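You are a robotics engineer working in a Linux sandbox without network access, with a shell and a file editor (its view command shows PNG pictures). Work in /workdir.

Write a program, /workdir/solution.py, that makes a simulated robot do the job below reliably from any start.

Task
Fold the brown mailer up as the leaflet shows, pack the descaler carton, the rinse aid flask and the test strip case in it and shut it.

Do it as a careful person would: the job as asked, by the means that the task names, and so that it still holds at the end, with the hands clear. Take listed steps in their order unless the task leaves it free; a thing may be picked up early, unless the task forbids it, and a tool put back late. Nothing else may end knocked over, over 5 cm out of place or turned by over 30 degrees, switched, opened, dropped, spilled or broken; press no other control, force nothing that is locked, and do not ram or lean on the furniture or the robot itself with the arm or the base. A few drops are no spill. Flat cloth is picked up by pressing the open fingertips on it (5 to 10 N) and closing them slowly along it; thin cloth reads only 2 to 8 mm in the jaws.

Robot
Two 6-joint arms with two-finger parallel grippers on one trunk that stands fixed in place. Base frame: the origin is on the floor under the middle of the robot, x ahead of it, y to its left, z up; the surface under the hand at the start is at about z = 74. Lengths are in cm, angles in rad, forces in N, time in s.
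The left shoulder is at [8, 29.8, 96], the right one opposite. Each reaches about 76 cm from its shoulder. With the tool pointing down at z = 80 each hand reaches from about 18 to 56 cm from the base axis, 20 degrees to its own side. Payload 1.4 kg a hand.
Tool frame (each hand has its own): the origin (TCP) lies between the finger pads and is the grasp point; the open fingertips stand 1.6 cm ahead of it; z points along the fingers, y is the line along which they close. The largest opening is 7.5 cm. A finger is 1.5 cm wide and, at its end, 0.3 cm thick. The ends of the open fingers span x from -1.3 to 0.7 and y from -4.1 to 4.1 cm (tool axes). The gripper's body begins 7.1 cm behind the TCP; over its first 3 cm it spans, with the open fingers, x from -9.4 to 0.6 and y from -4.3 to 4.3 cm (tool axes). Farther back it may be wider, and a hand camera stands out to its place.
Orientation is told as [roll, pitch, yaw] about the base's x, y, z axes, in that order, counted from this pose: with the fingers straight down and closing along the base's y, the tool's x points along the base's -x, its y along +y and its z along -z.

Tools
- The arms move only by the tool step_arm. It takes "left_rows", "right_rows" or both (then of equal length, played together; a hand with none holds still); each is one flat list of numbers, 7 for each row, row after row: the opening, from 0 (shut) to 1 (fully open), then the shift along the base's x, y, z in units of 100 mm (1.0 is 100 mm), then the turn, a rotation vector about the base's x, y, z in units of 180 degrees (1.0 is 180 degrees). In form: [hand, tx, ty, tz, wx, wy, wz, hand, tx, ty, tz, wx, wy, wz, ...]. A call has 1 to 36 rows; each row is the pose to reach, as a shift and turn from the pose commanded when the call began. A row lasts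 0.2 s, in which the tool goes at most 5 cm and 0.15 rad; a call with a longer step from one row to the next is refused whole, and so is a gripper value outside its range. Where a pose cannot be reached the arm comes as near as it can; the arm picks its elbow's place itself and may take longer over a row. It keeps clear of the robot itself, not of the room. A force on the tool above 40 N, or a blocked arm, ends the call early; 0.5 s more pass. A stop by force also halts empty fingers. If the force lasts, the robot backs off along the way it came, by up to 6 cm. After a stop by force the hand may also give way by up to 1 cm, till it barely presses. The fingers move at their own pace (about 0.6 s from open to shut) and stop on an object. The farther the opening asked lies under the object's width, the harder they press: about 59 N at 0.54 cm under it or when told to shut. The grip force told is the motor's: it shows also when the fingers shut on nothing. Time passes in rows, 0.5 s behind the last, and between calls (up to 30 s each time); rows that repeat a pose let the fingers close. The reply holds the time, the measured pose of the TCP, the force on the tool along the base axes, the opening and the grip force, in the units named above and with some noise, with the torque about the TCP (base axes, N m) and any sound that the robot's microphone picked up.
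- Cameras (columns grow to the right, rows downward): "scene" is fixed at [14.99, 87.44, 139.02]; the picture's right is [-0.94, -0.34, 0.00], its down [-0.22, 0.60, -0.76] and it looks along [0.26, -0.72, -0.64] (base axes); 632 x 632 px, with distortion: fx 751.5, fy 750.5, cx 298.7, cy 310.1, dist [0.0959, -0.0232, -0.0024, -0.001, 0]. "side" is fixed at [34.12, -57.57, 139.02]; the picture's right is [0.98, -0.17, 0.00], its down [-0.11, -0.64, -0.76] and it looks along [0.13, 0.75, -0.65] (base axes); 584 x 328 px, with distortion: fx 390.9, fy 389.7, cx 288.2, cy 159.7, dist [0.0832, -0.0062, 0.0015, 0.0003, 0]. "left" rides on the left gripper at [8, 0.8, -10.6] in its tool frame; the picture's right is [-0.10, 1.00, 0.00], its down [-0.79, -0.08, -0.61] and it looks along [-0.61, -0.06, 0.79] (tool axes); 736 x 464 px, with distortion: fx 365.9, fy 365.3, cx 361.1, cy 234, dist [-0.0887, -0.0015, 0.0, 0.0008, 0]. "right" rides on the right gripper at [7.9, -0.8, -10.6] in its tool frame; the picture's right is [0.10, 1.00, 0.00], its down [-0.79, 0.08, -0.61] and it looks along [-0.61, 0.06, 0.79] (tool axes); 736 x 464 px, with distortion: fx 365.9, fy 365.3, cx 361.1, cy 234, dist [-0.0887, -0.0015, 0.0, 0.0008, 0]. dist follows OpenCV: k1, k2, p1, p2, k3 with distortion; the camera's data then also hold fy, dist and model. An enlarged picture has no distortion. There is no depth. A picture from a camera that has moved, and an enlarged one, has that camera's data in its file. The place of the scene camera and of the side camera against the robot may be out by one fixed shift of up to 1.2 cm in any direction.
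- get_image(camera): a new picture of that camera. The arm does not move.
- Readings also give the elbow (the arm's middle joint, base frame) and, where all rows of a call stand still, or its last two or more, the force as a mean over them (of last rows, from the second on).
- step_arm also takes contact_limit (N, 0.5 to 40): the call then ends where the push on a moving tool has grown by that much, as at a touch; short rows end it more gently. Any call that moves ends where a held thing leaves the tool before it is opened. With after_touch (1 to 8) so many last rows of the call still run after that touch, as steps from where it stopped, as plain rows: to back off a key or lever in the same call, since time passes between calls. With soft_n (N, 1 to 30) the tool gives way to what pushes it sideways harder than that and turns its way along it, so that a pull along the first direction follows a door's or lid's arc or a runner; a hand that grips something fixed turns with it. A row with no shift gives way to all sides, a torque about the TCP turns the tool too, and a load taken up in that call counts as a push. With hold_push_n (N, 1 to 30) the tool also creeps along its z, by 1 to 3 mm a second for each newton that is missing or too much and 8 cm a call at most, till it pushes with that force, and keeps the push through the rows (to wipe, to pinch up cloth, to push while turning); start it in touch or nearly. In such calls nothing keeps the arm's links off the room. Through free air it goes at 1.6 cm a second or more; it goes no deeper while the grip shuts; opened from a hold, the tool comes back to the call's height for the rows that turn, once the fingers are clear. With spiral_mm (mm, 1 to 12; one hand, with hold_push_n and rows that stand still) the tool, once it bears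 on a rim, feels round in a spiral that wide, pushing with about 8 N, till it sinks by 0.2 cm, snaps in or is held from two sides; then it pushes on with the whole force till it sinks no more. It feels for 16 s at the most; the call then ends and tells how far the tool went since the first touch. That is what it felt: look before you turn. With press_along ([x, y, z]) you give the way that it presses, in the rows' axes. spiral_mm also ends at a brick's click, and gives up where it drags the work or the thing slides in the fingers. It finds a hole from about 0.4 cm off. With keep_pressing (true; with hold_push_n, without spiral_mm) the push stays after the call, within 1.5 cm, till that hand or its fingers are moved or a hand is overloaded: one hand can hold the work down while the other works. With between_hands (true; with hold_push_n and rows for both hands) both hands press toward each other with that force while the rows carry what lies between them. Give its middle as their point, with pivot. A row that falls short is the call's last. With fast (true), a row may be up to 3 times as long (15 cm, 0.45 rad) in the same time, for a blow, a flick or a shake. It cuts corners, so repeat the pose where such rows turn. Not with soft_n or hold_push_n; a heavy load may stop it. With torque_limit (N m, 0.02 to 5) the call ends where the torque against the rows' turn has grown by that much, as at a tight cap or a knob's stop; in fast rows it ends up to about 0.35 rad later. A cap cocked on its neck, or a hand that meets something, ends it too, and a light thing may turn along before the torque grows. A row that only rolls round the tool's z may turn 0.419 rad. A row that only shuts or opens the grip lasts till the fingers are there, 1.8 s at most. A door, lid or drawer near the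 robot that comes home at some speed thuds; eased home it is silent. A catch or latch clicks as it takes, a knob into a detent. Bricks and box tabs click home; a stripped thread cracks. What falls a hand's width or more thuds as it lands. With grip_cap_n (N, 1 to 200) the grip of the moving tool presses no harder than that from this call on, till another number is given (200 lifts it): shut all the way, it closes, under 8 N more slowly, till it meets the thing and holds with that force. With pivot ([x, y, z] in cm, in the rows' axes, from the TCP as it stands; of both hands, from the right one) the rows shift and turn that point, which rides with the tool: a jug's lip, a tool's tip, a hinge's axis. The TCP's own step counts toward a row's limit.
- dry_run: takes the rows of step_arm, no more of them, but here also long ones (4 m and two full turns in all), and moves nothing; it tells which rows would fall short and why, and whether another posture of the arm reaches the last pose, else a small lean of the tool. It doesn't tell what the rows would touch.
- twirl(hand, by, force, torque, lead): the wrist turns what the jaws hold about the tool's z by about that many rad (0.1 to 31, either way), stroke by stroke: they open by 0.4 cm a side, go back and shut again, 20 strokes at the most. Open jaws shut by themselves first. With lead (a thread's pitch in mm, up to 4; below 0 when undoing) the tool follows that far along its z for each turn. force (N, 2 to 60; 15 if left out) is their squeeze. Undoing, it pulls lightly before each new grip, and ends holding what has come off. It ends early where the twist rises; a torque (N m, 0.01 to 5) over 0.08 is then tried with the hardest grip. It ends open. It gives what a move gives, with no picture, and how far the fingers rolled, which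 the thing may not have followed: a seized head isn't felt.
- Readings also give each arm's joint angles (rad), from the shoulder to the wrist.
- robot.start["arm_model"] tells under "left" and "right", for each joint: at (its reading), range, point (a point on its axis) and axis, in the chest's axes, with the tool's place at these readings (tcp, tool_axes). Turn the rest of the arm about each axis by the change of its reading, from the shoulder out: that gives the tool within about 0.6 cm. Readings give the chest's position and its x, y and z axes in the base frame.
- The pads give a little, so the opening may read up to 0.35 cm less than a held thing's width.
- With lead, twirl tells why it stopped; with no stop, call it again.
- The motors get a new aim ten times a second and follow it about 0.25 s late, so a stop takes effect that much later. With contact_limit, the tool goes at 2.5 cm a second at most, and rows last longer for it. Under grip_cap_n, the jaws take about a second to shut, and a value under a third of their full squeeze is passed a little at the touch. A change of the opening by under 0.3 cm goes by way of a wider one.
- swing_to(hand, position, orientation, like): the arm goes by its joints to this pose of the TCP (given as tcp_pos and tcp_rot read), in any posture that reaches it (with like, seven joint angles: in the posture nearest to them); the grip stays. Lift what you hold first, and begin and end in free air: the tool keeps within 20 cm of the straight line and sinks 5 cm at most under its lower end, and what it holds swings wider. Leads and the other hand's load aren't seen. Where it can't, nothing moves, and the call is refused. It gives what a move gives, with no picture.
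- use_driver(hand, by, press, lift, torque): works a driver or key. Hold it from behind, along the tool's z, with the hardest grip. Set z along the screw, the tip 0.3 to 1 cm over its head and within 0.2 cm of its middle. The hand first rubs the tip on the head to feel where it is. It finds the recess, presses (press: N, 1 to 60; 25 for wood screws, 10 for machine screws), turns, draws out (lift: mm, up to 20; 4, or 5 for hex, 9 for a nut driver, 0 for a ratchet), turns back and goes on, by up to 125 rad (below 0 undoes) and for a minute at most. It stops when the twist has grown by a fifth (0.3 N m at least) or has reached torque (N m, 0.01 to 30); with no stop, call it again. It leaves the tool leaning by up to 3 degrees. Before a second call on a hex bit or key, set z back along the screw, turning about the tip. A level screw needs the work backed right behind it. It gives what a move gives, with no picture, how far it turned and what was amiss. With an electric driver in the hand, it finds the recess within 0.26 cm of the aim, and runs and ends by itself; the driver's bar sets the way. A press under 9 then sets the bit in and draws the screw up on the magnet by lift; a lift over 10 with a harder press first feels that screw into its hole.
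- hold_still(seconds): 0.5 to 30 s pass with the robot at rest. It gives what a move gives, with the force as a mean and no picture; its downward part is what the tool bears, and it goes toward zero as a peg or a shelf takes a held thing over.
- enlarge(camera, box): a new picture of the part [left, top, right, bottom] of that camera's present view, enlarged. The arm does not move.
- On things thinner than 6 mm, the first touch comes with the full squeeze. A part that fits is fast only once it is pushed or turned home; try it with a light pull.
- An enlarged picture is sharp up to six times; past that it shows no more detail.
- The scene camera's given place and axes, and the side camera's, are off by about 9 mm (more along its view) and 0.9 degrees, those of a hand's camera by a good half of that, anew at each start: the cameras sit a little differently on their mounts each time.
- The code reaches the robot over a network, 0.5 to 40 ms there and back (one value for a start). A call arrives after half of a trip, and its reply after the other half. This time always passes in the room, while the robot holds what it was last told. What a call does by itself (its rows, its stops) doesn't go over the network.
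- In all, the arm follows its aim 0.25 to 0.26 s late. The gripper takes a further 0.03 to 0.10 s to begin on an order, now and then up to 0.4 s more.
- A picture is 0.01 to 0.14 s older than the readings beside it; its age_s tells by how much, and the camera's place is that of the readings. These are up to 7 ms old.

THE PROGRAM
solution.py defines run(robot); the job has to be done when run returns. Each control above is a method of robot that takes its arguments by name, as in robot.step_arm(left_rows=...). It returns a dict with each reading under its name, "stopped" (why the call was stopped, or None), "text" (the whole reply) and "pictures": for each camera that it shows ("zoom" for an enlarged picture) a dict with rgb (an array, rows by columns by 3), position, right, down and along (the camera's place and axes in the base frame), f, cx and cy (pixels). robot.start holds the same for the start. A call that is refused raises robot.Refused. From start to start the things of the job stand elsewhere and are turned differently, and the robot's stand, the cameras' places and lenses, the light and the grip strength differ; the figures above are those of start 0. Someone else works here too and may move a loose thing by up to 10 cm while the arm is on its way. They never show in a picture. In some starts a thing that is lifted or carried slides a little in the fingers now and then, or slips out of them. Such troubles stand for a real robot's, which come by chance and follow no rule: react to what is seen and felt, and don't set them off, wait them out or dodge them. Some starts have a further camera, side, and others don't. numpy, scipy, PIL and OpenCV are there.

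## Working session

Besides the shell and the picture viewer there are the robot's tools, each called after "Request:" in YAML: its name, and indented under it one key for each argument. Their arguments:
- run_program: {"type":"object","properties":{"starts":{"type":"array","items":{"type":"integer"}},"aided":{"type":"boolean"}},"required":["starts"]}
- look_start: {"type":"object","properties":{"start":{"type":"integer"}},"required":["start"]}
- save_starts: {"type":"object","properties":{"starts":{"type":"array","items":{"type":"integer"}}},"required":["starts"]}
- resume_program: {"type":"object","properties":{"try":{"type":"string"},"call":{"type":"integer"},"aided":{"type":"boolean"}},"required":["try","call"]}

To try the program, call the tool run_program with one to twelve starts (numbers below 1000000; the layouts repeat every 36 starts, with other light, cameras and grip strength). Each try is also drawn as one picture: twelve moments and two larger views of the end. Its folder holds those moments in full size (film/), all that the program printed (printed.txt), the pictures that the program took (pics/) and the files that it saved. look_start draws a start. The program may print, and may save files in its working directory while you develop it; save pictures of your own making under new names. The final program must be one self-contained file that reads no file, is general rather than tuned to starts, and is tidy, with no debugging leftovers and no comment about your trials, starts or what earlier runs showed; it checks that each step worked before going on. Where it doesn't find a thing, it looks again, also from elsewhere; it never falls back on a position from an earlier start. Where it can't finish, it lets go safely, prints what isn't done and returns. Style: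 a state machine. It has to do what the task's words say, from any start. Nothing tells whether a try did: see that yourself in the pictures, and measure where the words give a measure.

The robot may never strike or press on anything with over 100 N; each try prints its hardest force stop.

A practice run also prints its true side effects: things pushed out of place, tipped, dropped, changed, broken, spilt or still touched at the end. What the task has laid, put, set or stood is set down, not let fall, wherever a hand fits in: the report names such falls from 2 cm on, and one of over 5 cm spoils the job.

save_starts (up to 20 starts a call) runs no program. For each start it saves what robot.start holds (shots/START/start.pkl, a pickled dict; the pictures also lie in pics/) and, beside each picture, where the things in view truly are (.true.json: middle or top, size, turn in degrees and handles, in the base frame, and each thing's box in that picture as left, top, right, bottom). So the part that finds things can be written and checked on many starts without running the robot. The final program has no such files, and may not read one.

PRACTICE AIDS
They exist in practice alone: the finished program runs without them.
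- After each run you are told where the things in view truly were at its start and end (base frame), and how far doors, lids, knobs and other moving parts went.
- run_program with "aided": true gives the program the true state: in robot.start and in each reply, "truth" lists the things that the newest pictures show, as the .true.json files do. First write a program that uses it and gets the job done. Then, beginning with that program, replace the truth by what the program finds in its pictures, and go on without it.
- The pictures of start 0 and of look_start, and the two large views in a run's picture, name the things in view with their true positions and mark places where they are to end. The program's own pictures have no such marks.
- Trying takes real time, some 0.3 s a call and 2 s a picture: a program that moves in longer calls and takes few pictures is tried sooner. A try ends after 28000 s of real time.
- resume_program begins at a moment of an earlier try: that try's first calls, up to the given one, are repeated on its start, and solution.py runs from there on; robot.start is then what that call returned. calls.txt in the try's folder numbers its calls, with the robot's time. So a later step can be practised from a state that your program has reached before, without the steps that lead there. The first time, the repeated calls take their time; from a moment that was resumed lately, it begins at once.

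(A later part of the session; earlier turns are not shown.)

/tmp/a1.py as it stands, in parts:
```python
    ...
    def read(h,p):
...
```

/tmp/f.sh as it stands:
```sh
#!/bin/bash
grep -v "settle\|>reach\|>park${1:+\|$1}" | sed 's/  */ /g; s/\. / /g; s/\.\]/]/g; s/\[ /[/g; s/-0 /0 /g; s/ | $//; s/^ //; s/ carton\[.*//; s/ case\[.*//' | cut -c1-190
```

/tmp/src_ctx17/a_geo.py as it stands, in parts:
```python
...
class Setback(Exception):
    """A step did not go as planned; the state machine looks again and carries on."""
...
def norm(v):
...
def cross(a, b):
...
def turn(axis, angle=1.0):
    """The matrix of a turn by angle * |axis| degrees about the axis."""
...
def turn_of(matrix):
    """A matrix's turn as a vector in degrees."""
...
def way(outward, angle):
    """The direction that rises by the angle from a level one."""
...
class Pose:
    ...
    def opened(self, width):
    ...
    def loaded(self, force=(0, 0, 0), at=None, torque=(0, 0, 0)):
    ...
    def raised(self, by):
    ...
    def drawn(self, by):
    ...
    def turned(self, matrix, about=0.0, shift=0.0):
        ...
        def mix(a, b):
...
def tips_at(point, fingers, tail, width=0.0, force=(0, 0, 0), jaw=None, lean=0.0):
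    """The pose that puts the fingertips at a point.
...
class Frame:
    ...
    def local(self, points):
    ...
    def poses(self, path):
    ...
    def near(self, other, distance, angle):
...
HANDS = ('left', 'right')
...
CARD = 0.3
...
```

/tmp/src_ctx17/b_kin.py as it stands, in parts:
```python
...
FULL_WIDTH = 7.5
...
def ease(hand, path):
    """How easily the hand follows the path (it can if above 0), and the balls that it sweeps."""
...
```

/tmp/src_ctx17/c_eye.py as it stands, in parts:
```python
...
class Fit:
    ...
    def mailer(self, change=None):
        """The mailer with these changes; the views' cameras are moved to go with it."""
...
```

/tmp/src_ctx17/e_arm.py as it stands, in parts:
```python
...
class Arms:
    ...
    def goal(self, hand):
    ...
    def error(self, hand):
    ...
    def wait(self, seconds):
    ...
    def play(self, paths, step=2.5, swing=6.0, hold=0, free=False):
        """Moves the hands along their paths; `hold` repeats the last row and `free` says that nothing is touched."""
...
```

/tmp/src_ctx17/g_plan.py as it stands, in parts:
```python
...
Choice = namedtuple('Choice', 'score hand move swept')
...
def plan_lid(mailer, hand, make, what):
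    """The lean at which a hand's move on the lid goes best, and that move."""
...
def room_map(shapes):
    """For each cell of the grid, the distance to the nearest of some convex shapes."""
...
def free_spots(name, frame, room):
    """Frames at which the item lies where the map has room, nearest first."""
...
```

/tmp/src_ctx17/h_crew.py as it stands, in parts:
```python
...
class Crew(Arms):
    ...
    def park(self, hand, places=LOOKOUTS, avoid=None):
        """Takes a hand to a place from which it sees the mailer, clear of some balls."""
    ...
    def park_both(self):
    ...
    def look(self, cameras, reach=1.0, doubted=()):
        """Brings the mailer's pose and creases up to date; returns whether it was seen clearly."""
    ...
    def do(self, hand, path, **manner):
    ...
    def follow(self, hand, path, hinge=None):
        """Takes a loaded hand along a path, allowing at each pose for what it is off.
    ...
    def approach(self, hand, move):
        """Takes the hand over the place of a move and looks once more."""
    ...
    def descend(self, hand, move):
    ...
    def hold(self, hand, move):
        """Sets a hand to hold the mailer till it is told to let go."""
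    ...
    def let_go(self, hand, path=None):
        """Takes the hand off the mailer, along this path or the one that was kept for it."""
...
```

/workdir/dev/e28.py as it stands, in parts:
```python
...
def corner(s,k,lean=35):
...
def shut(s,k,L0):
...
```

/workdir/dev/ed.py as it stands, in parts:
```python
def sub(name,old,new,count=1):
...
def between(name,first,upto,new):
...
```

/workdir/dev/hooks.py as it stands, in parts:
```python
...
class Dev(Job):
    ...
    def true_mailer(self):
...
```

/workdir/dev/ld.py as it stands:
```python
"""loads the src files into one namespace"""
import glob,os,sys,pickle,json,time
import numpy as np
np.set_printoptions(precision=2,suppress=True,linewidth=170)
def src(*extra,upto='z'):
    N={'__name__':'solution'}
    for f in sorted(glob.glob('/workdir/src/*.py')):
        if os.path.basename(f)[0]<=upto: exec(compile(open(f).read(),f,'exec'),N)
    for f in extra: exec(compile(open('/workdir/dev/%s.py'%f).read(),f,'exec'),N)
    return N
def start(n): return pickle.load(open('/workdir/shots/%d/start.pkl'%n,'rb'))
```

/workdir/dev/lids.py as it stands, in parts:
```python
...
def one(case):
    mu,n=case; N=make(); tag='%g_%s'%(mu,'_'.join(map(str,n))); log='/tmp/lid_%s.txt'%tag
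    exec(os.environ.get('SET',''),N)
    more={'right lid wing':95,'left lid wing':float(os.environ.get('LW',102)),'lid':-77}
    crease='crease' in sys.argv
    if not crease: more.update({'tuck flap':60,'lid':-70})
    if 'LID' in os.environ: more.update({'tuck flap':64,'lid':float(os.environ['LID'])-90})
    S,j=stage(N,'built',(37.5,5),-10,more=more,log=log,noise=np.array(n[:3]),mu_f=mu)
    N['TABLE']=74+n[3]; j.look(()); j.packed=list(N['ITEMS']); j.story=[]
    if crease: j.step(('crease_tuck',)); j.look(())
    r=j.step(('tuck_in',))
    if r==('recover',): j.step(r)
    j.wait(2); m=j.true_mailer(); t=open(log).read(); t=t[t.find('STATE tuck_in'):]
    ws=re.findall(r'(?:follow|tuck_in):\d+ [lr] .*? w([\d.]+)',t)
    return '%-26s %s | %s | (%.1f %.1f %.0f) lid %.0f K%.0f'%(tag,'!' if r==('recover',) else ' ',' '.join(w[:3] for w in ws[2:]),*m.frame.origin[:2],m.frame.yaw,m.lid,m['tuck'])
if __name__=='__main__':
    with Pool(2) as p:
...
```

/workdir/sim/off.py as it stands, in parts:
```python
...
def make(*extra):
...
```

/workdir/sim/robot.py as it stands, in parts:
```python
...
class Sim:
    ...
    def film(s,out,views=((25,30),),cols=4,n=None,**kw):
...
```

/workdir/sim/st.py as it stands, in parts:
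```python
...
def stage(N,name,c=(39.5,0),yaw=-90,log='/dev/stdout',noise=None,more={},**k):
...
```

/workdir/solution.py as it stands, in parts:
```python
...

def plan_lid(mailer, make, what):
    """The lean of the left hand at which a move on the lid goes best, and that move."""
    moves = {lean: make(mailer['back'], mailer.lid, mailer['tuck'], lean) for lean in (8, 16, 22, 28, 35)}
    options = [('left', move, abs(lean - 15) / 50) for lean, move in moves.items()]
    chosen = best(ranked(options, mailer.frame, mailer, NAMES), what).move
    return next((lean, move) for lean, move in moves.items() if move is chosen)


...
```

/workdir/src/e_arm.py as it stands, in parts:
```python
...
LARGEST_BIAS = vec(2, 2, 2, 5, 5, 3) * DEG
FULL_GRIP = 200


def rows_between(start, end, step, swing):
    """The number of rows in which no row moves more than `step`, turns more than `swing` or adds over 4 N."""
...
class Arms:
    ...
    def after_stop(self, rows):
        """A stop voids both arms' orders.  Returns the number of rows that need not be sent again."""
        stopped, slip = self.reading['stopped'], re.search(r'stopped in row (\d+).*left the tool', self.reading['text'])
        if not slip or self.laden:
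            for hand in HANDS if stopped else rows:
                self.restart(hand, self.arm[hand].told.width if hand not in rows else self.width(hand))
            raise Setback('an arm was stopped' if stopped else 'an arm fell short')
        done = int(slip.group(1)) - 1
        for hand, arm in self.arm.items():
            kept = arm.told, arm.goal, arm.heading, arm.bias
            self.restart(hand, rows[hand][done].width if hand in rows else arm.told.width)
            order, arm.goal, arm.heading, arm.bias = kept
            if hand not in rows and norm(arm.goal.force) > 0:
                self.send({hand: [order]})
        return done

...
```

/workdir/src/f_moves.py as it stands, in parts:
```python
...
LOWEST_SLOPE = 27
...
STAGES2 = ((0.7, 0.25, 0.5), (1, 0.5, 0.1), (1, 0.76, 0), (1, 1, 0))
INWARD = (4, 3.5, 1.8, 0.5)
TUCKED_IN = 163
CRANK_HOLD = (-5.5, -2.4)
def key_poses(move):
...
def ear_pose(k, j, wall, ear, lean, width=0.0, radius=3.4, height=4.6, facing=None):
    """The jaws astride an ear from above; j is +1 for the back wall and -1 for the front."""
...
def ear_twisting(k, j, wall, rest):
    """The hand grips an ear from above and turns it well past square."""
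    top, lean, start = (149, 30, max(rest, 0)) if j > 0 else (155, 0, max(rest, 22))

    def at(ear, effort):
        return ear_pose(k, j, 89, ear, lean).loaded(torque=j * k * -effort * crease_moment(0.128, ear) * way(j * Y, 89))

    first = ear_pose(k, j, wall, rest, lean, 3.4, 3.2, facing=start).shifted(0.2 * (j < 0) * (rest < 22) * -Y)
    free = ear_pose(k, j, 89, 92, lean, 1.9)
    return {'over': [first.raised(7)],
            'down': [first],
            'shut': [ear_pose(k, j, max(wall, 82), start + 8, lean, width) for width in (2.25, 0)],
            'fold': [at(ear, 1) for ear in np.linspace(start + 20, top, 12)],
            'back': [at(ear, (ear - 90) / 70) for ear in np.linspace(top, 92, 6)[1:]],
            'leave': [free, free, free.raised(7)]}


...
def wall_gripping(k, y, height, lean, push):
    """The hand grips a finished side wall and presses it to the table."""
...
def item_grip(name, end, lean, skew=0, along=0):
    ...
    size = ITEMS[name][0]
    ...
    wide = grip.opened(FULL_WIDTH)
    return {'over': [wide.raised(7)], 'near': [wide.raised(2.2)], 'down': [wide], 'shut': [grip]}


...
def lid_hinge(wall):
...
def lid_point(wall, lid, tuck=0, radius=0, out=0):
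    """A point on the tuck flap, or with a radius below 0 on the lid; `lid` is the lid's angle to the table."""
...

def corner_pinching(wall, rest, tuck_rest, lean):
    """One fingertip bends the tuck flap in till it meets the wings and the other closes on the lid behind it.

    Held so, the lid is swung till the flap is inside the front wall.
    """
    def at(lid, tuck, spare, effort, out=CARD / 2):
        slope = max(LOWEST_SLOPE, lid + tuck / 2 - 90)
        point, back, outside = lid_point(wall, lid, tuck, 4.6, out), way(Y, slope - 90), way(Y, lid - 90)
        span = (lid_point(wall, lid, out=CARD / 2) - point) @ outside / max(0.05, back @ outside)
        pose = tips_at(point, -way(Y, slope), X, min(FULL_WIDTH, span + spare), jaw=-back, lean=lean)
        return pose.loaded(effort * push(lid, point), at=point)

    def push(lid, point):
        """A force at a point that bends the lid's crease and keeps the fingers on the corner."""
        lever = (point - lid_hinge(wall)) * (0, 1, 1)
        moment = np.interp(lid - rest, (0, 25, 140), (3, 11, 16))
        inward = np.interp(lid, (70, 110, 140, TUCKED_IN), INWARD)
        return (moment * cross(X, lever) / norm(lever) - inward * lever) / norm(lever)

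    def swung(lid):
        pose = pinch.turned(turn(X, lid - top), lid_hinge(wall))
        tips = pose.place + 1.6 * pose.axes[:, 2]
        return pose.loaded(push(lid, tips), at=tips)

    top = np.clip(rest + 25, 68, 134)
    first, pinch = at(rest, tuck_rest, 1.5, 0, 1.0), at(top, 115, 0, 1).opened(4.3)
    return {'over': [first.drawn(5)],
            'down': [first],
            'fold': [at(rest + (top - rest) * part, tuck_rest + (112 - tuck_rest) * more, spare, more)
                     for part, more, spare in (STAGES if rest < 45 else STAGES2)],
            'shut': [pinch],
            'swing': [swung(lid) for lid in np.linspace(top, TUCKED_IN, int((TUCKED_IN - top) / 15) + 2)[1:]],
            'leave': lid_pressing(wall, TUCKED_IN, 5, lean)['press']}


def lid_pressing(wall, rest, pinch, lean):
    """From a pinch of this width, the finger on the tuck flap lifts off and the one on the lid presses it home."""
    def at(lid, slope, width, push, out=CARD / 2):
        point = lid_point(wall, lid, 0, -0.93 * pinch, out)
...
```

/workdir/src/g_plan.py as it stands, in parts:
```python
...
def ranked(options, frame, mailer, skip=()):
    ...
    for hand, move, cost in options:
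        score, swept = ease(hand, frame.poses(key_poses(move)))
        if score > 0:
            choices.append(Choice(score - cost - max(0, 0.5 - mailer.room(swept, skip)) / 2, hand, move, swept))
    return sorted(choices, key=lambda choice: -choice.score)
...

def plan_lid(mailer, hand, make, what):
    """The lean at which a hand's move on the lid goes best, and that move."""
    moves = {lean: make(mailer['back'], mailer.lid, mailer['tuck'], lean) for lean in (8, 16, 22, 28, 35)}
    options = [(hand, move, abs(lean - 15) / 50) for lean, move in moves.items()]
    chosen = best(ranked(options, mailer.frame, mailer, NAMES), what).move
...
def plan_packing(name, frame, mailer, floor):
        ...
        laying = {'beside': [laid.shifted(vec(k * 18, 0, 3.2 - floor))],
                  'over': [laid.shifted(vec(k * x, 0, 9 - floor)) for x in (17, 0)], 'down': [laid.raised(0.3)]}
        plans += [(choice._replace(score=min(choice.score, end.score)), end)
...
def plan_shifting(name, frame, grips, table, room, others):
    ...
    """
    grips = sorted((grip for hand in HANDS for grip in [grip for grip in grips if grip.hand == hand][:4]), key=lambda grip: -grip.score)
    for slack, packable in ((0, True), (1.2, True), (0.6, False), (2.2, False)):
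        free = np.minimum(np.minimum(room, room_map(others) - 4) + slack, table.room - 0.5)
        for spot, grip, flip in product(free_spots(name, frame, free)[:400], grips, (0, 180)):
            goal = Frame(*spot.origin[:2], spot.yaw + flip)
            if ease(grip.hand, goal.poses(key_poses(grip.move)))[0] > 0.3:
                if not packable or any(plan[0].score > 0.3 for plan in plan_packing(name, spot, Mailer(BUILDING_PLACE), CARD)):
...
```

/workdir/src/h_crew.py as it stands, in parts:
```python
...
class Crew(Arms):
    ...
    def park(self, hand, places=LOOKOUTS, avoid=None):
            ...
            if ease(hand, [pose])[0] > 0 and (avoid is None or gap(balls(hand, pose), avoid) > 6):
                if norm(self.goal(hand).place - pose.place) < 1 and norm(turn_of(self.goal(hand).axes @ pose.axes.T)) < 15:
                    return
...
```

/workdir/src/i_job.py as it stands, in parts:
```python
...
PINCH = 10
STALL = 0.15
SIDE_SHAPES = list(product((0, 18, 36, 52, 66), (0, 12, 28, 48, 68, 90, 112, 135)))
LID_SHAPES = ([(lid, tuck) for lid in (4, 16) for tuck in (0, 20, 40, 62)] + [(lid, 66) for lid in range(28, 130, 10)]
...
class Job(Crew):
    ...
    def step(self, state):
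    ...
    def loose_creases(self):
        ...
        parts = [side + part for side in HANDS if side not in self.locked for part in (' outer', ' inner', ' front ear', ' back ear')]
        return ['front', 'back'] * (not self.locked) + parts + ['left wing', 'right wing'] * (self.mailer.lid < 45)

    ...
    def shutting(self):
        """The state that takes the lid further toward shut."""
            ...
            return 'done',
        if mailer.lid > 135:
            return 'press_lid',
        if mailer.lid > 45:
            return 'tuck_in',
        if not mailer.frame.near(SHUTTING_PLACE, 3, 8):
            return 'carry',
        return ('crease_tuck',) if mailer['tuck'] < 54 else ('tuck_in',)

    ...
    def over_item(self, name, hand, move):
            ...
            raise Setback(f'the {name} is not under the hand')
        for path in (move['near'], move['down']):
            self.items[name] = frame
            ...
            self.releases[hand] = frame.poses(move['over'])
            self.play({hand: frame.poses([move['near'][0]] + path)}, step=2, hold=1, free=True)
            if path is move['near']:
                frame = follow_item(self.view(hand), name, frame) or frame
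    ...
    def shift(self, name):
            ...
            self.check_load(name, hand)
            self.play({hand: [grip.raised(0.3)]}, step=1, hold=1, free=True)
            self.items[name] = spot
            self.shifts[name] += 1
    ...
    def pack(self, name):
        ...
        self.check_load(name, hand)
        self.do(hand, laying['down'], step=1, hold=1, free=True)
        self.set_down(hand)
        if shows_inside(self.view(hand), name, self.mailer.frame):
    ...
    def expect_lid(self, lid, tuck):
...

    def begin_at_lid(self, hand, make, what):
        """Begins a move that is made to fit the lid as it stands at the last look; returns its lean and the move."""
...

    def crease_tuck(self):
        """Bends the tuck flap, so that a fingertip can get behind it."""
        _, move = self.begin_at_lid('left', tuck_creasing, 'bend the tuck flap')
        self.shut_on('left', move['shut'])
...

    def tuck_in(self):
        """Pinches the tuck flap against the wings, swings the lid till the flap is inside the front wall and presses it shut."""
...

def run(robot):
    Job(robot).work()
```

```bash
cd /workdir; sim/run - <<'E'
from ed import *
between('f','def corner_pinching','def lid_pressing','''def corner_pinching(wall, rest, tuck_rest, lean):
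    """One fingertip bends the tuck flap in till it meets the wings and the other closes on the lid behind it.

    Held so, a standing lid is swung till the flap is inside the front wall, and a lying one till it will stand.
    """
    def at(lid, tuck, spare, effort, out=CARD / 2):
        slope = max(LOWEST_SLOPE, lid + tuck / 2 - 90)
        point, back, outside = lid_point(wall, lid, tuck, 4.6, out), way(Y, slope - 90), way(Y, lid - 90)
        span = (lid_point(wall, lid, out=CARD / 2) - point) @ outside / max(0.05, back @ outside)
        pose = tips_at(point, -way(Y, slope), X, min(FULL_WIDTH, span + spare), jaw=-back, lean=lean)
        return pose.loaded(effort * push(lid, point), at=point)

    def push(lid, point):
        """A force at a point that bends the lid's crease and keeps the fingers on the corner."""
        lever = (point - lid_hinge(wall)) * (0, 1, 1)
        moment, inward = np.interp(lid - rest, (0, 25, 140), (3, 11, 16)), np.interp(lid, (110, TUCKED_IN), (4, 0.5))
        return (moment * cross(X, lever) / norm(lever) - inward * lever) / norm(lever)

    def swung(lid):
        pose = pinch.turned(turn(X, lid - top), lid_hinge(wall))
        tips = pose.place + 1.6 * pose.axes[:, 2]
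        return pose.loaded(push(lid, tips), at=tips)

    top, end = np.clip(rest + 25, 68, 134), TUCKED_IN if rest > LID_STANDS else 140
    first, pinch = at(rest, tuck_rest, 1.5, 0, 1.0), at(top, 115, 0, 1).opened(4.3)
    stages = zip((0.3, 0.58, 0.82, 1), (1.2, 1.2, 0.9, 0.5)) if rest < LID_LIES else zip((0.7, 1, 1, 1), (0.5, 0.1, 0, 0))
    free = swung(100).loaded().opened(FULL_WIDTH)
    return {'over': [first.drawn(5)],
            'down': [first],
            'fold': [at(rest + (top - rest) * part, tuck_rest + (112 - tuck_rest) * more, spare, more)
                     for (part, spare), more in zip(stages, (0.22, 0.5, 0.76, 1))],
            'shut': [pinch],
            'swing': [swung(lid) for lid in np.linspace(top, end, int((end - top) / 15) + 2)[1:]],
            'leave': [swung(120).loaded(), free, free.drawn(7)]}


''')
between('f','INWARD = ','TUCKED_IN = ','LID_LIES = 45\nLID_STANDS = 75\n') if False else None
import re
p=[f for f in __import__('glob').glob('/workdir/src/f_*')][0]; s=open(p).read()
s=re.sub(r'STAGES = .*\nSTAGES2 = .*\nINWARD = .*\n','LID_LIES = 45\nLID_STANDS = 75\n',s); open(p,'w').write(s)
between('i','    def tuck_in(self):','def run(robot)','''    def pinch_corner(self):
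        """Pinches the tuck flap against the wings; returns the hand's lean and its move."""
        lean, move = self.begin_at_lid(corner_pinching, 'pinch the lid')
        self.expect_lid(88, 66)
        self.arm['left'].cap = PINCH
        self.follow('left', move['fold'])
        if norm(self.error('left')) > 1.5:
            raise Setback('the fingers are not astride the lid')
        self.do('left', move['shut'], hold=5)
        return lean, move

    def raise_lid(self):
        """Swings the lid so far forward that it stays standing."""
        if self.mailer.lid < LID_LIES:
            self.hold('right', wall_gripping(1, -2.3, 4.9, 42, 7))
        _, move = self.pinch_corner()
        if 'right' in self.releases:
            self.let_go('right')
        self.park('right')
        self.follow('left', move['swing'], lid_hinge(self.mailer['back']))
        self.let_go('left', move['leave'])

    def tuck_in(self):
        """Swings the pinched lid till the tuck flap is inside the front wall, and presses it shut."""
        lean, move = self.pinch_corner()
        self.follow('left', self.pinching(move['swing']), lid_hinge(self.mailer['back']))
        move = lid_pressing(self.mailer['back'], TUCKED_IN, max(3, self.width('left')), lean)
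        self.follow('left', move['lift'])
        self.press_home(move)

    def pinching(self, path):
        """The poses of a path, for as long as the pinch holds; the jaws follow it up only if the wings have stopped them."""
        width = 2.6 if self.width('left') > path[0].width + 0.15 else path[0].width
        for pose in path:
            if self.width('left') < 3.3:
                raise Setback('the pinch has slipped')
            yield pose.opened(width)

    def press_lid(self):
        """Presses home a lid whose tuck flap is in already."""
        _, move = self.begin_at_lid(lambda wall, lid, _, lean: lid_pressing(wall, lid, 3, lean), 'press the lid')
        self.press_home(move)

    def press_home(self, move):
        self.expect_lid(181, 86)
        self.do('left', move['press'], step=0.5)
        self.wait(10)
        self.let_go('left', move['leave'])


''')
sub('i','STALL = 0.15\n','')
between('i','    def begin_at_lid','    def crease_tuck','''    def begin_at_lid(self, make, what):
        """Begins a move of the left hand that is made to fit the lid as it stands at the last look; returns its lean and the move."""
        lean, move = plan_lid(self.mailer, make, what)
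        self.approach('left', move)
        move = make(self.mailer['back'], self.mailer.lid, self.mailer['tuck'], lean)
        self.descend('left', move)
        return lean, move

''')
sub('i',"self.begin_at_lid('left', tuck_creasing","self.begin_at_lid(tuck_creasing")
sub('i',"""        if mailer.lid > 135:
            return 'press_lid',
        if mailer.lid > 45:
            return 'tuck_in',
""","""        if mailer.lid > 135 and mailer['tuck'] > 80:
            return 'press_lid',
        if mailer.lid > LID_LIES:
            return ('tuck_in',) if mailer.lid > LID_STANDS + 4 else ('raise_lid',)
""")
sub('i',"< 54 else ('tuck_in',)","< 54 else ('raise_lid',)")
sub('i',"(self.mailer.lid < 45)","(self.mailer.lid < LID_LIES)")
sub('g','def plan_lid(mailer, hand, make, what):\n    """The lean at which a hand\'s move','def plan_lid(mailer, make, what):\n    """The lean at which a move of the left hand')
sub('g',"options = [(hand, move, abs(lean - 15) / 50)","options = [('left', move, abs(lean - 15) / 50)")
E
python3 - <<'E'
s=open('/workdir/dev/lids.py').read()
a=s.index("    if crease: j.step"); b=s.index("if __name__")
s=s[:a]+'''    out=''
    for i in range(5):
        st=j.shutting()
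        if st[0] in('done','press_lid','carry'): break
        n0=len(open(log).read()); r=j.step(st)
        if r==('recover',): j.step(r)
        j.wait(2); j.park_both(); j.look(()); m=j.true_mailer(); t=open(log).read()[n0:]
        ws=re.findall(r'(?:follow|pinch_corner):\\d+ l .*? w([\\d.]+)',t)[4:]
        out+=' %s%s[%s] (%.0f %.0f %.0f) %.0f/%.0f'%(st[0][:2],'!'*(r==('recover',)),' '.join(w[:3] for w in (ws[:-3] if st[0]=='tuck_in' and r!=('recover',) else ws[:1])),*m.frame.origin[:2],m.frame.yaw,m.lid,m['tuck'])
    return '%-22s %s'%(tag,out)
'''+s[b:]
open('/workdir/dev/lids.py','w').write(s)
E
MU="(0.5,0.8)" sim/run dev/lids.py; LW=88 MU="(0.8,)" sim/run dev/lids.py
```

```text
0.5_0_0_0_0             ra[4.3] (38 5 -10) 84/67 tu[4.3 4.3 4.3 4.3 4.3] (37 4 -10) 169/97
0.5_0.3_0.4_2_0.3       ra[4.3] (38 6 -6) 85/60 tu[4.3 4.3 4.3 4.3 4.3] (37 3 -3) 73/59 ra[4.3] (37 4 -2) 84/63 tu[4.3 4.3 4.3 4.3 4.3] (37 1 1) 69/59 ra[4.3] (37 3 1) 85/63
0.5_-0.3_-0.4_-2_0.3    ra[4.3] (37 6 -12) 84/61 tu[4.3 4.3 4.3 4.3 4.3] (37 7 -12) 84/50 tu[4.3 4.3 4.3 4.3 4.3] (38 9 -11) 88/46 tu[4.3 4.3 4.3 4.3 4.3] (38 11 -10) 92/41 tu[4.3 4.3 4.3 4.3 4.3] (39 14 -8) 115/41
0.5_0.3_0.4_-2_-0.3     ra[4.3] (38 5 -12) 84/67 tu[4.7 4.7 4.6 4.4 3.9] (38 5 -11) 168/98
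0.5_0_-0.4_2_-0.3       ra[4.3] (38 5 -7) 87/67 tu[4.3 4.3 4.3 4.3 4.2] (38 4 -7) 171/96
0.8_0_0_0_0             ra[4.7] (38 5 -9) 83/68 tu[4.5 4.5 4.4 4.3 4.2] (37 3 -8) 167/98
0.8_0.3_0.4_2_0.3       ra[4.3] (38 5 -6) 80/66 tu[4.5 4.5 4.4 4.4 4.3] (37 4 -3) 169/98
0.8_-0.3_-0.4_-2_0.3    ra[4.3] (37 6 -11) 82/67 tu[4.3 4.3 4.3 4.3 4.3] (37 4 -10) 112/65 tu[4.3 4.3 4.3] (37 6 -9) 116/56 tu[4.3 4.3 4.3] (38 9 -8) 116/56 tu[4.3 4.3 4.3] (38 11 -7) 116/56
0.8_0.3_0.4_-2_-0.3     ra[4.7] (37 5 -11) 81/68 tu[4.8 4.8 4.7 4.6 4.5] (36 2 -10) 166/99
0.8_0_-0.4_2_-0.3       ra[4.6] (38 5 -7) 86/68 tu[4.4 4.3 4.3 4.3 4.2] (37 1 -5) 163/99
0.8_0_0_0_0             ra[4.3] (38 5 -10) 83/72 tu[4.3 4.3 4.3 4.3 4.3] (36 2 -9) 118/72 tu[4.3 4.3 4.3] (37 3 -9) 118/61 tu[4.3 4.3 4.3] (37 5 -9) 118/61 tu[4.3 4.3 4.3] (37 8 -9) 118/61
0.8_0.3_0.4_2_0.3       ra[4.3] (38 5 -6) 80/66 tu[4.3 4.3 4.3 4.3 4.3] (37 4 -4) 161/100
0.8_-0.3_-0.4_-2_0.3    ra[4.3] (37 6 -11) 83/66 tu[4.3 4.3 4.3 4.3 4.3] (36 4 -10) 168/98
0.8_0.3_0.4_-2_-0.3     ra[4.3] (37 5 -12) 81/72 tu[4.3 4.3 4.3 4.3 4.3] (36 2 -10) 118/74 tu[4.3 4.3 4.2] (35 0 -10) 121/74 tu[4.3 4.3 4.2] (34 -4 -9) 121/74 tu[4.3 4.3 4.2] (32 -7 -8) 122/74
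0.8_0_-0.4_2_-0.3       ra[4.3] (38 5 -7) 86/72 tu[4.3 4.3 4.3 4.3 4.3] (37 1 -5) 118/72 tu[4.3 4.3 4.2] (36 -5 -3) 90/72 tu![] (36 -5 -3) 90/72 tu![] (36 -5 -3) 90/72
tuck_in: no hand can pinch the lid
tuck_in: no hand can pinch the lid
```

```bash
cd /workdir; cat > /tmp/t7.py <<'E'
from st import *
N=make(); N['OPT'].update(fine=['tuck_in']); n=eval(sys.argv[1]); exec(os.environ.get('SET',''),N)
S,j=stage(N,'built',(37.5,5),-10,more={'right lid wing':95,'lid':float(os.environ.get('LID',84))-90,'tuck flap':float(os.environ.get('K',66))},log='/tmp/o.txt',noise=np.array(n[:3]),mu_f=float(os.environ.get('MU',0.8)))
N['TABLE']=74+n[3]; j.look(()); j.packed=list(N['ITEMS']); j.story=[]; S.frames=[]
j.step(('tuck_in',)); print(len(S.frames))
S.frames=[S.frames[i] for i in eval(sys.argv[2])]; S.film('view/s.png',views=((-90,0),),cols=5,W=300,H=260,span=30,at=(0,2,13))
E
sim/run /tmp/t7.py "(-0.3,-0.4,-2,0.3)" "range(1,16)"; /tmp/f.sh < /tmp/o.txt | tail -n +6 | cut -c1-120 | head -24
```

```text
18
5 t 11 look begin_at_lid>approach:460 (37.5 5.0 -10) F85 B90 L-6 K66 lfe90 lbe90 lw102 lo89 lt86 li93 rfe90 rbe90 rw95 r
6 t 12 begin_at_lid>descend:460 l e[0.1 -0.1 0.2] F[-1 4 7] w7.50
9 t 15 pinch_corner>follow:460 l e[-0.2 -0.1 -0.2] F[1 1 -5] w7.50 | L2 K82 mailer[37.5, 3.9, 74.1] y-12 t0
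10 t 16 pinch_corner>follow:460 l e[-0.2 -0.1 -0.2] F[-12 3 2] w6.87 | L11 K93
11 t 17 pinch_corner>follow:460 l e[-0.1 0 -0.2] F[-11 3 2] w6.09 | K103
12 t 18 pinch_corner>follow:460 l e[-0.2 0.1 -0.2] F[-11 3 3] w5.40 | L13 K113
13 t 20 tuck_in>pinch_corner:460 l e[-0.2 0.2 -0.2] F[-11 3 4] w4.84 | K116
14 t 21 tuck_in>follow:461 l e[-0.2 0.3 -0.4] F[-11 7 4] w4.82 | L26
15 t 22 tuck_in>follow:461 l e[-0.1 0.2 -0.1] F[-9 9 2] w4.78 | L40
16 t 23 tuck_in>follow:461 l e[-0.1 0.1 -0.2] F[-10 13 2] w4.75 | L54
17 t 24 tuck_in>follow:461 l e[-0.1 0.1 -0.3] F[-12 19 2] w4.71 | L68
18 t 25 tuck_in>follow:463 l e[0.3 0.1 -0.4] F[10 -14 6] w5.31 | K101 mailer[37.3, 4.8, 74.1] y-12 t0
19 t 26 tuck_in>follow:463 l e[0.3 -0.1 0.4] F[10 -10 5] w5.91 | L79 K97
20 t 27 tuck_in>follow:463 l e[0.4 -0.4 0.4] F[10 -8 5] w7.21 | L80
21 t 28 tuck_in>press_home:464 l e[0.4 -0.4 0.2] F[3 -1 9] w7.50 | mailer[37.1, 4.6, 74.1] y-11 t0
22 t 29 tuck_in>press_home:464 l e[0.5 -0.1 0.6] F[2 0 12] w7.50 | L92 K88
23 t 29 tuck_in>press_home:464 l e[0.5 0 0.6] F[1 -1 15] w7.50 | mailer[37.0, 4.2, 74.1] y-11 t0
24 t 39 wait 10 | mailer[36.4, 3.0, 74.1] y-10 t0
25 t 42 press_home>let_go:464 l e[0.2 0.6 -0.1] F[-1 0 -6] w7.50 | L84 K94
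```

View /workdir/view/s.png

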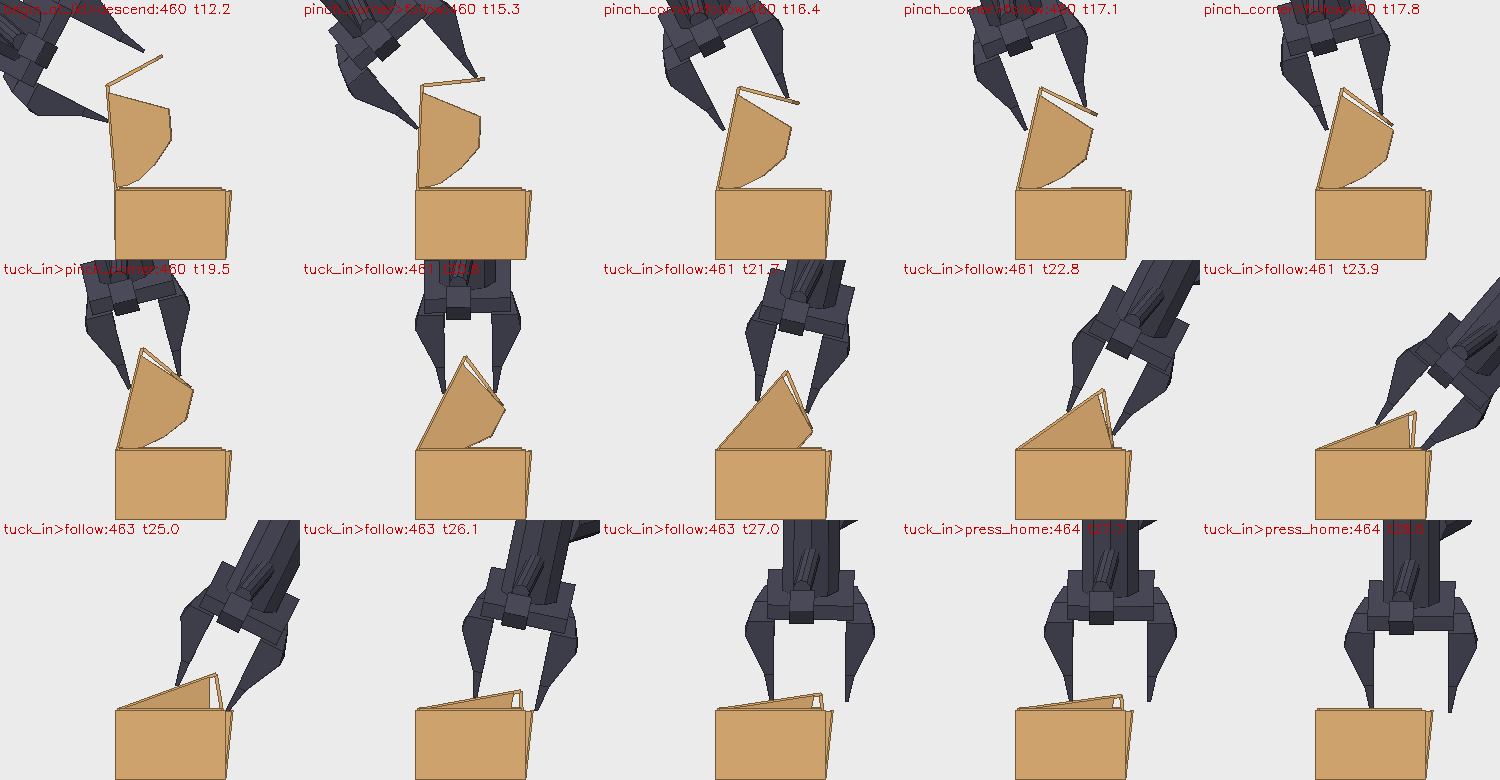

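```bash
cd /workdir; MU="(0.5,0.8)" sim/run dev/lids.py >/dev/null; for c in 0.8_-0.3_-0.4_-2_0.3 0.5_0.3_0.4_2_0.3; do /tmp/f.sh < /tmp/lid_$c.txt | sed -n '/STATE tuck_in/,$p' | cut -c1-110 | head -19; done
```

```text
25 t 43 STATE tuck_in
26 t 48 look begin_at_lid>approach:460 (37.2 5.9 -11) F85 B91 L-8 K67 lfe90 lbe90 lw102 lo89 lt86 li93 rfe90 r
27 t 49 begin_at_lid>descend:460 l e[0 0 0.1] F[-1 4 7] w7.50
28 t 50 pinch_corner>follow:460 l e[0 -0.2 0.1] F[0 1 -6] w7.50 | L9 K74
29 t 51 pinch_corner>follow:460 l e[0 -0.2 0 ] F[-10 2 0] w6.86 | L18 K82
30 t 52 pinch_corner>follow:460 l e[0 0 0.1] F[-12 2 2] w6.08 | L21 K92
31 t 53 pinch_corner>follow:460 l e[0 0.2 0 ] F[-12 2 2] w5.40 | K101
32 t 54 tuck_in>pinch_corner:460 l e[0 0 -0.1] F[-11 3 3] w4.32 | K114
33 t 56 tuck_in>follow:461 l e[0 0 -0.1] F[-11 6 2] w4.32 | L35
34 t 57 tuck_in>follow:461 l e[-0.1 0.1 -0.1] F[-10 9 2] w4.32 | L48 K110
35 t 58 tuck_in>follow:461 l e[-0.1 0.2 -0.2] F[-10 11 2] w4.32 | L60 K106
36 t 59 tuck_in>follow:461 l e[-0.1 0.3 -0.5] F[-11 16 4] w4.30 | L72 K102
37 t 60 tuck_in>follow:463 l e[0 -0.3 -0.1] F[10 -12 5] w4.91 | K100
38 t 61 tuck_in>follow:463 l e[0 -0.5 0.2] F[10 -9 5] w5.50 | L76 K98
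39 t 62 tuck_in>follow:463 l e[0.1 -0.6 0.3] F[10 -7 4] w6.81 | L79
40 t 64 tuck_in>press_home:464 l e[0.3 -0.2 -0.4] F[0 1 19] w7.50 | L82 K95 mailer[36.9, 5.4, 74.1] y-11 t0
41 t 74 wait 10 | mailer[36.6, 4.5, 74.1] y-10 t0
42 t 76 press_home>let_go:464 l e[0.1 0.1 0 ] F[-1 0 -6] w7.50 | L33 K65
43 t 78 wait 2
25 t 44 STATE tuck_in
26 t 48 look begin_at_lid>approach:460 (37.6 5.5 -6) F85 B91 L-6 K60 lfe90 lbe90 lw102 lo89 lt86 li93 rfe90 rb
27 t 49 begin_at_lid>descend:460 l e[0.2 0 0.2] F[-8 2 6] w7.50
29 t 51 pinch_corner>follow:460 l e[-0.1 0 -0.1] F[-4 1 -3] w7.50 | L8 K71
30 t 52 pinch_corner>follow:460 l e[0 0.1 -0.2] F[-11 4 2] w7.03 | L17 K83
31 t 53 pinch_corner>follow:460 l e[-0.1 0.3 -0.2] F[-10 4 3] w6.17 | L18 K94
32 t 54 pinch_corner>follow:460 l e[-0.1 0.4 -0.3] F[-10 4 4] w5.40 | L21 K104
33 t 56 tuck_in>pinch_corner:460 l e[-0.1 0.2 -0.3] F[-10 4 4] w4.32 | B89 L23 K114
34 t 57 tuck_in>follow:461 l e[-0.1 0.3 -0.3] F[-9 7 4] w4.32 | L36
35 t 58 tuck_in>follow:461 l e[0 0.5 -0.2] F[-9 9 3] w4.32 | B91 L46 K111
36 t 59 tuck_in>follow:461 l e[0 0.3 -0.3] F[-9 13 2] w4.32 | L58 K107
37 t 60 tuck_in>follow:461 l e[0 0.4 -0.5] F[-11 19 3] w4.30 | L70 K100
38 t 61 tuck_in>follow:463 l e[0.1 -0.2 -0.2] F[8 -15 6] w4.91 | mailer[37.7, 6.2, 74.1] y-6 t0
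39 t 62 tuck_in>follow:463 l e[0.1 -1.1 0.1] F[8 -11 6] w5.50 | L72
40 t 63 tuck_in>follow:463 l e[0.2 -1.2 0.4] F[8 -8 5] w6.80 | L78 K97 mailer[37.6, 6.0, 74.1] y-5 t0
41 t 65 tuck_in>press_home:464 l e[0.4 -0.4 -0.3] F[-2 2 20] w7.50 | L82 K95 mailer[37.5, 5.3, 74.1] y-5 t0
42 t 75 wait 10 | mailer[37.2, 3.1, 74.1] y-3 t0
43 t 77 press_home>let_go:464 l e[0.2 0.4 0 ] F[-1 0 -6] w7.50 | L26 K64
44 t 79 wait 2
```

```bash
cd /workdir; cat > /tmp/t9.py <<'E'
from st import *
import mujoco
N=make(); n=(-0.3,-0.4,-2,0.3)
S,j=stage(N,'built',(37.5,5),-10,more={'right lid wing':95,'lid':-70,'tuck flap':60},log='/tmp/o.txt',noise=np.array(n[:3]),mu_f=0.8)
N['TABLE']=74+n[3]; j.look(()); j.packed=list(N['ITEMS']); j.story=[]
j.step(('raise_lid',)); j.wait(2); j.park_both(); j.look(())
w=j.wait
def wait(s):
    d=S.d; m=S.m; out={}
    for i in range(d.ncon):
        c=d.contact[i]; f=np.zeros(6); mujoco.mj_contactForce(m,d,i,f)
        k=(m.geom(c.geom1).name,m.geom(c.geom2).name)
        if f[0]>0.3: print(k,round(f[0],1),np.round(j.true_mailer().frame.local(c.pos*100),1))
    w(s)
j.wait=wait
j.step(('tuck_in',))
E
sim/run /tmp/t9.py
```

```text
('table', 'base') 11.5 [-9.8  5.4 -0.3]
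('table', 'base') 13.1 [ 9.8 -5.5 -0.3]
('left_tip1', 'lid') 22.2 [-0.3 -0.8  7.6]
('descaler_carton', 'base') 7.7 [ 3.6 -5.3 -0. ]
('descaler_carton', 'base') 1.8 [-4.9 -5.3 -0.1]
('descaler_carton', 'base') 1.4 [ 3.6 -0.3 -0. ]
('front_wall', 'tuck_flap') 1.8 [ 5.9 -5.5  1.7]
('front_wall', 'tuck_flap') 1.8 [-5.9 -5.5  1.7]
('right_front_ear', 'right_wall_top') 2.7 [ 9.6 -3.6  6.6]
('right_front_ear', 'right_inner_wall') 0.7 [ 9.3 -5.2  6.6]
('left_front_ear', 'left_wall_top') 2.7 [-9.7 -3.6  6.6]
('left_front_ear', 'left_inner_wall') 0.7 [-9.4 -5.1  6.6]
('back_wall', 'right_wall_top') 0.3 [9.2 5.  6.7]
('back_wall', 'right_wall_top') 0.3 [9.5 5.  6.7]
('back_wall', 'left_wall_top') 0.3 [-9.2  5.1  6.7]
('back_wall', 'left_wall_top') 0.3 [-9.5  5.1  6.7]
('descaler_carton', 'tuck_flap') 9.3 [ 3.6 -5.2  1.7]
('right_back_ear', 'right_inner_wall') 1.2 [9.3 5.  6.6]
('left_back_ear', 'left_inner_wall') 1.2 [-9.4  5.1  6.6]
```

```bash
cd /workdir; sim/run - <<'E'
from ed import *
sub('f',"slope = max(LOWEST_SLOPE, lid + tuck / 2 - 90)","slope = max(LOWEST_SLOPE, lid + max(tuck, 88) / 2 - 90)")
sub('f',"top, lean, start = (149, 30, max(rest, 0)) if j > 0 else (155, 0, max(rest, 22))","top, lean, start, width = (149, 30, max(rest, 0), 3.4) if j > 0 else (155, 0, max(rest, 22), 4.6)")
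sub('f',"ear_pose(k, j, wall, rest, lean, 3.4, 3.2, facing=start)","ear_pose(k, j, wall, rest, lean, width, 3.2, facing=start)")
sub('f',"{'over': [wide.raised(7)], 'near'","{'over': [wide.drawn(4).raised(3.2)], 'near'")
sub('g',"""    grips = sorted((grip for hand in HANDS for grip in [grip for grip in grips if grip.hand == hand][:4]), key=lambda grip: -grip.score)
    for slack, packable in ((0, True), (1.2, True), (0.6, False), (2.2, False)):
        free = np.minimum(np.minimum(room, room_map(others) - 4) + slack, table.room - 0.5)
        for spot, grip, flip in product(free_spots(name, frame, free)[:400], grips, (0, 180)):
""","""    grips = sorted((grip for hand in HANDS for grip in [grip for grip in grips if grip.hand == hand][:4]), key=lambda grip: -grip.score)
    easy = [grip for grip in grips if grip.score > min(0.35, grips[0].score - 0.15)]
    for usable, (slack, packable) in product((easy, grips[len(easy):]), ((0, True), (1.2, True), (0.6, False), (2.2, False))):
        free = np.minimum(np.minimum(room, room_map(others) - 4) + slack, table.room - 0.5)
        for spot, grip, flip in product(free_spots(name, frame, free)[:400], usable, (0, 180)):
""")
sub('g',"""        score, swept = ease(hand, frame.poses(key_poses(move)))
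        if score > 0:
            choices.append(Choice(score - cost -""","""        poses = frame.poses(key_poses(move))
        score, swept = ease(hand, poses)
        if score > 0:
            cost += sum(0.4 for mishap in MISHAPS[hand] if any(pose.near(mishap, 4, 11) for pose in poses))
            choices.append(Choice(score - cost -""")
sub('e',"FULL_GRIP = 200\n","FULL_GRIP = 200\n# The poses in which each arm has been stopped; other ways are tried first from then on.\nMISHAPS = {hand: [] for hand in HANDS}\n")
sub('e',"""            raise Setback('an arm was stopped'""","""            for hand in rows:
                MISHAPS[hand].append(self.pose(hand))
            raise Setback('an arm was stopped'""")
sub('h',"if norm(self.goal(hand).place - pose.place) < 1 and norm(turn_of(self.goal(hand).axes @ pose.axes.T)) < 15:","if pose.near(self.goal(hand), 1, 15):")
sub('i',"""            self.play({hand: frame.poses([move['near'][0]] + path)}, step=2, hold=1, free=True)
""","""            self.play({hand: frame.poses([move['near'][0]] + path)}, step=step, hold=1, free=True)
""")
sub('i',"for path in (move['near'], move['down']):","for path, step in ((move['near'], 2), (move['down'], 0.6)):")
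sub('i',"""            self.play({hand: [grip.raised(0.3)]}, step=1, hold=1, free=True)
""","""            self.play({hand: [grip.raised(0.5)]}, step=0.6, hold=1, free=True)
""")
sub('i',"""        self.do(hand, laying['down'], step=1, hold=1, free=True)
""","""        self.do(hand, laying['down'], step=0.6, hold=1, free=True)
""")
sub('g',"'down': [laid.raised(0.3)]}","'down': [laid.raised(0.5)]}")
E
sed -n '/^class Pose/,/^def tips_at/p' src/a_geo.py
```

```text
class Pose:
    """A hand's place, its axes, its opening, and the force and torque it is to exert."""

    def __init__(self, place, axes, width=0.0, force=(0, 0, 0), torque=(0, 0, 0)):
        self.place = np.asarray(place, float)
        self.axes = axes
        self.width = width
        self.force = np.asarray(force, float)
        self.torque = np.asarray(torque, float)

    def opened(self, width):
        return Pose(self.place, self.axes, width, self.force, self.torque)

    def loaded(self, force=(0, 0, 0), at=None, torque=(0, 0, 0)):
        lever = np.zeros(3) if at is None else (at - self.place) / 100
        return Pose(self.place, self.axes, self.width, force, cross(lever, force) + torque)

    def moved(self, by):
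        return Pose(self.place + by, self.axes, self.width, self.force, self.torque)

    def shifted(self, by):
        return self.moved(by).loaded()

    def raised(self, by):
        return self.shifted(by * Z)

    def drawn(self, by):
        return self.shifted(-by * self.axes[:, 2])

    def turned(self, matrix, about=0.0, shift=0.0):
        place = about + matrix @ (self.place - about) + shift
        return Pose(place, matrix @ self.axes, self.width, matrix @ self.force, matrix @ self.torque)

    def toward(self, other, part):
        def mix(a, b):
            return a + (b - a) * part
        axes = turn(turn_of(other.axes @ self.axes.T), part) @ self.axes
        return Pose(mix(self.place, other.place), axes, mix(self.width, other.width),
                    mix(self.force, other.force), mix(self.torque, other.torque))


def tips_at(point, fingers, tail, width=0.0, force=(0, 0, 0), jaw=None, lean=0.0):
```

```bash
cd /workdir; sim/run - <<'E'
from ed import *
sub('a',"""                    mix(self.force, other.force), mix(self.torque, other.torque))
""","""                    mix(self.force, other.force), mix(self.torque, other.torque))

    def near(self, other, distance, angle):
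        return norm(other.place - self.place) < distance and norm(turn_of(other.axes @ self.axes.T)) < angle
""")
E
cat dev/ideal.py
```

```text
"""the state machine in a world where every move works: finds planning gaps and crashes"""
import sys,traceback; sys.path.insert(0,'/workdir/sim')
from ld import *
from lay import layout
N=src(); globals().update(N)
class R:
    class Refused(Exception): pass
class Ideal(Job):
    def __init__(s,n):
        r=R(); r.start=start(n); super().__init__(r); s.T=layout(n); s.t=0; s.story=[]
        s.true={k:Frame(*s.T[k]['centre'][:2],s.T[k]['yaw']) for k in ITEMS}
        N['find_item']=lambda view,name,floor=0:(s.true[name],1.0) if name in s.true else (None,0)
        N['follow_item']=lambda view,name,known:(lambda f:Frame(*f.origin[:2],known.yaw+wrap(2*(f.yaw-known.yaw))/2))(s.true[name])
        N['shows_inside']=lambda *a:True
        s.w=1; s.met=[]
    def send(s,rows):
        s.t+=0.5+0.2*max(map(len,rows.values()))
        for h,p in rows.items():
            s.arm[h].told=p[-1]; s.reading=dict(s.reading); s.reading[h+'_joint angles']=np.insert(joints_for(h,s.goal(h)),2,0)
    def call(s,control,**k): s.t+=k.get('seconds',0.5)
    def width(s,h): return s.w
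    def settle(s,*a): pass
    def bearing(s,h): return False
    def trim(s,*a): pass
    def check_pinch(s): pass
    def check_load(s,name,hand): s.held=name
    def view(s,c): return None
    def look(s,*a): s.shapes=[]; s.views=[None]; s.t+=1; return True
    def lock(s,side,leave): s.clicks+=1; super().lock(side,leave)
    def set_down(s,hand):
        if s.held in s.items: s.true[s.held]=s.items[s.held]
        else: s.true.pop(s.held,None)
        s.w=0.5; super().set_down(hand); s.w=1
    def drag(s,name):
        c=plan_dragging(name,s.items[name],s.mailer); f=s.items[name]
        super().drag(name); s.true[name]=Frame(*(f.origin+f.axes@(c.move['pull'][-1].place-c.move['down'][-1].place)*0.85)[:2],f.yaw)
    def survey(s):
        for h in HANDS: s.restart(h,7.5)
        s.mailer=Mailer(Frame(*s.T['brown mailer']['centre'][:2],s.T['brown mailer']['yaw'])); s.items=dict(s.true)
        s.table=Table([View(p) for p in s.robot.start['pictures'].values()],s.mailer.outline()+[item_corners(k,f) for k,f in s.items.items()])
        s.flat_room=s.table.room_while_flat(s.mailer,first_flap(s.mailer))
    def step(s,state):
        if state[0] not in('inspect','recover'): s.story.append(state[0][:5]+''.join('.'+''.join(w[0] for w in x.split()) for x in state[1:]))
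        if s.mailer: s.met.append((state,np.r_[s.mailer.frame.origin[:2],s.mailer.frame.yaw],dict(zip(NAMES,s.mailer.angles))))
        a=super().step(state)
        if a==('recover',): s.story.append('!')
        return a
for n in map(int,sys.argv[1:]):
    j=Ideal(n); t0=time.time()
    import io,contextlib; b=io.StringIO()
    try:
        with contextlib.redirect_stdout(b): j.work()
    except Exception: traceback.print_exc()
    pickle.dump(j.met,open('/tmp/ideal_%d.pkl'%n,'wb'))
    st=' '.join(j.story).replace('twist.r twist.l pry.ri roll.r pry.li roll.l','SIDES').replace('pack.dc pack.tsc pack.raf','PACK').replace('pack.tsc pack.dc pack.raf','PACK').replace('carry creas tuck_','LID')
    for f in('f','rw','lw'): st=st.replace('pry.%s fold.%s'%(f,f),f.upper())
    print(n,st,'t%.0f cpu%.0f'%(j.t,time.time()-t0),'|',b.getvalue().replace('The mailer is packed and shut.','OK').replace('\n','; ')[:400],flush=True)
```

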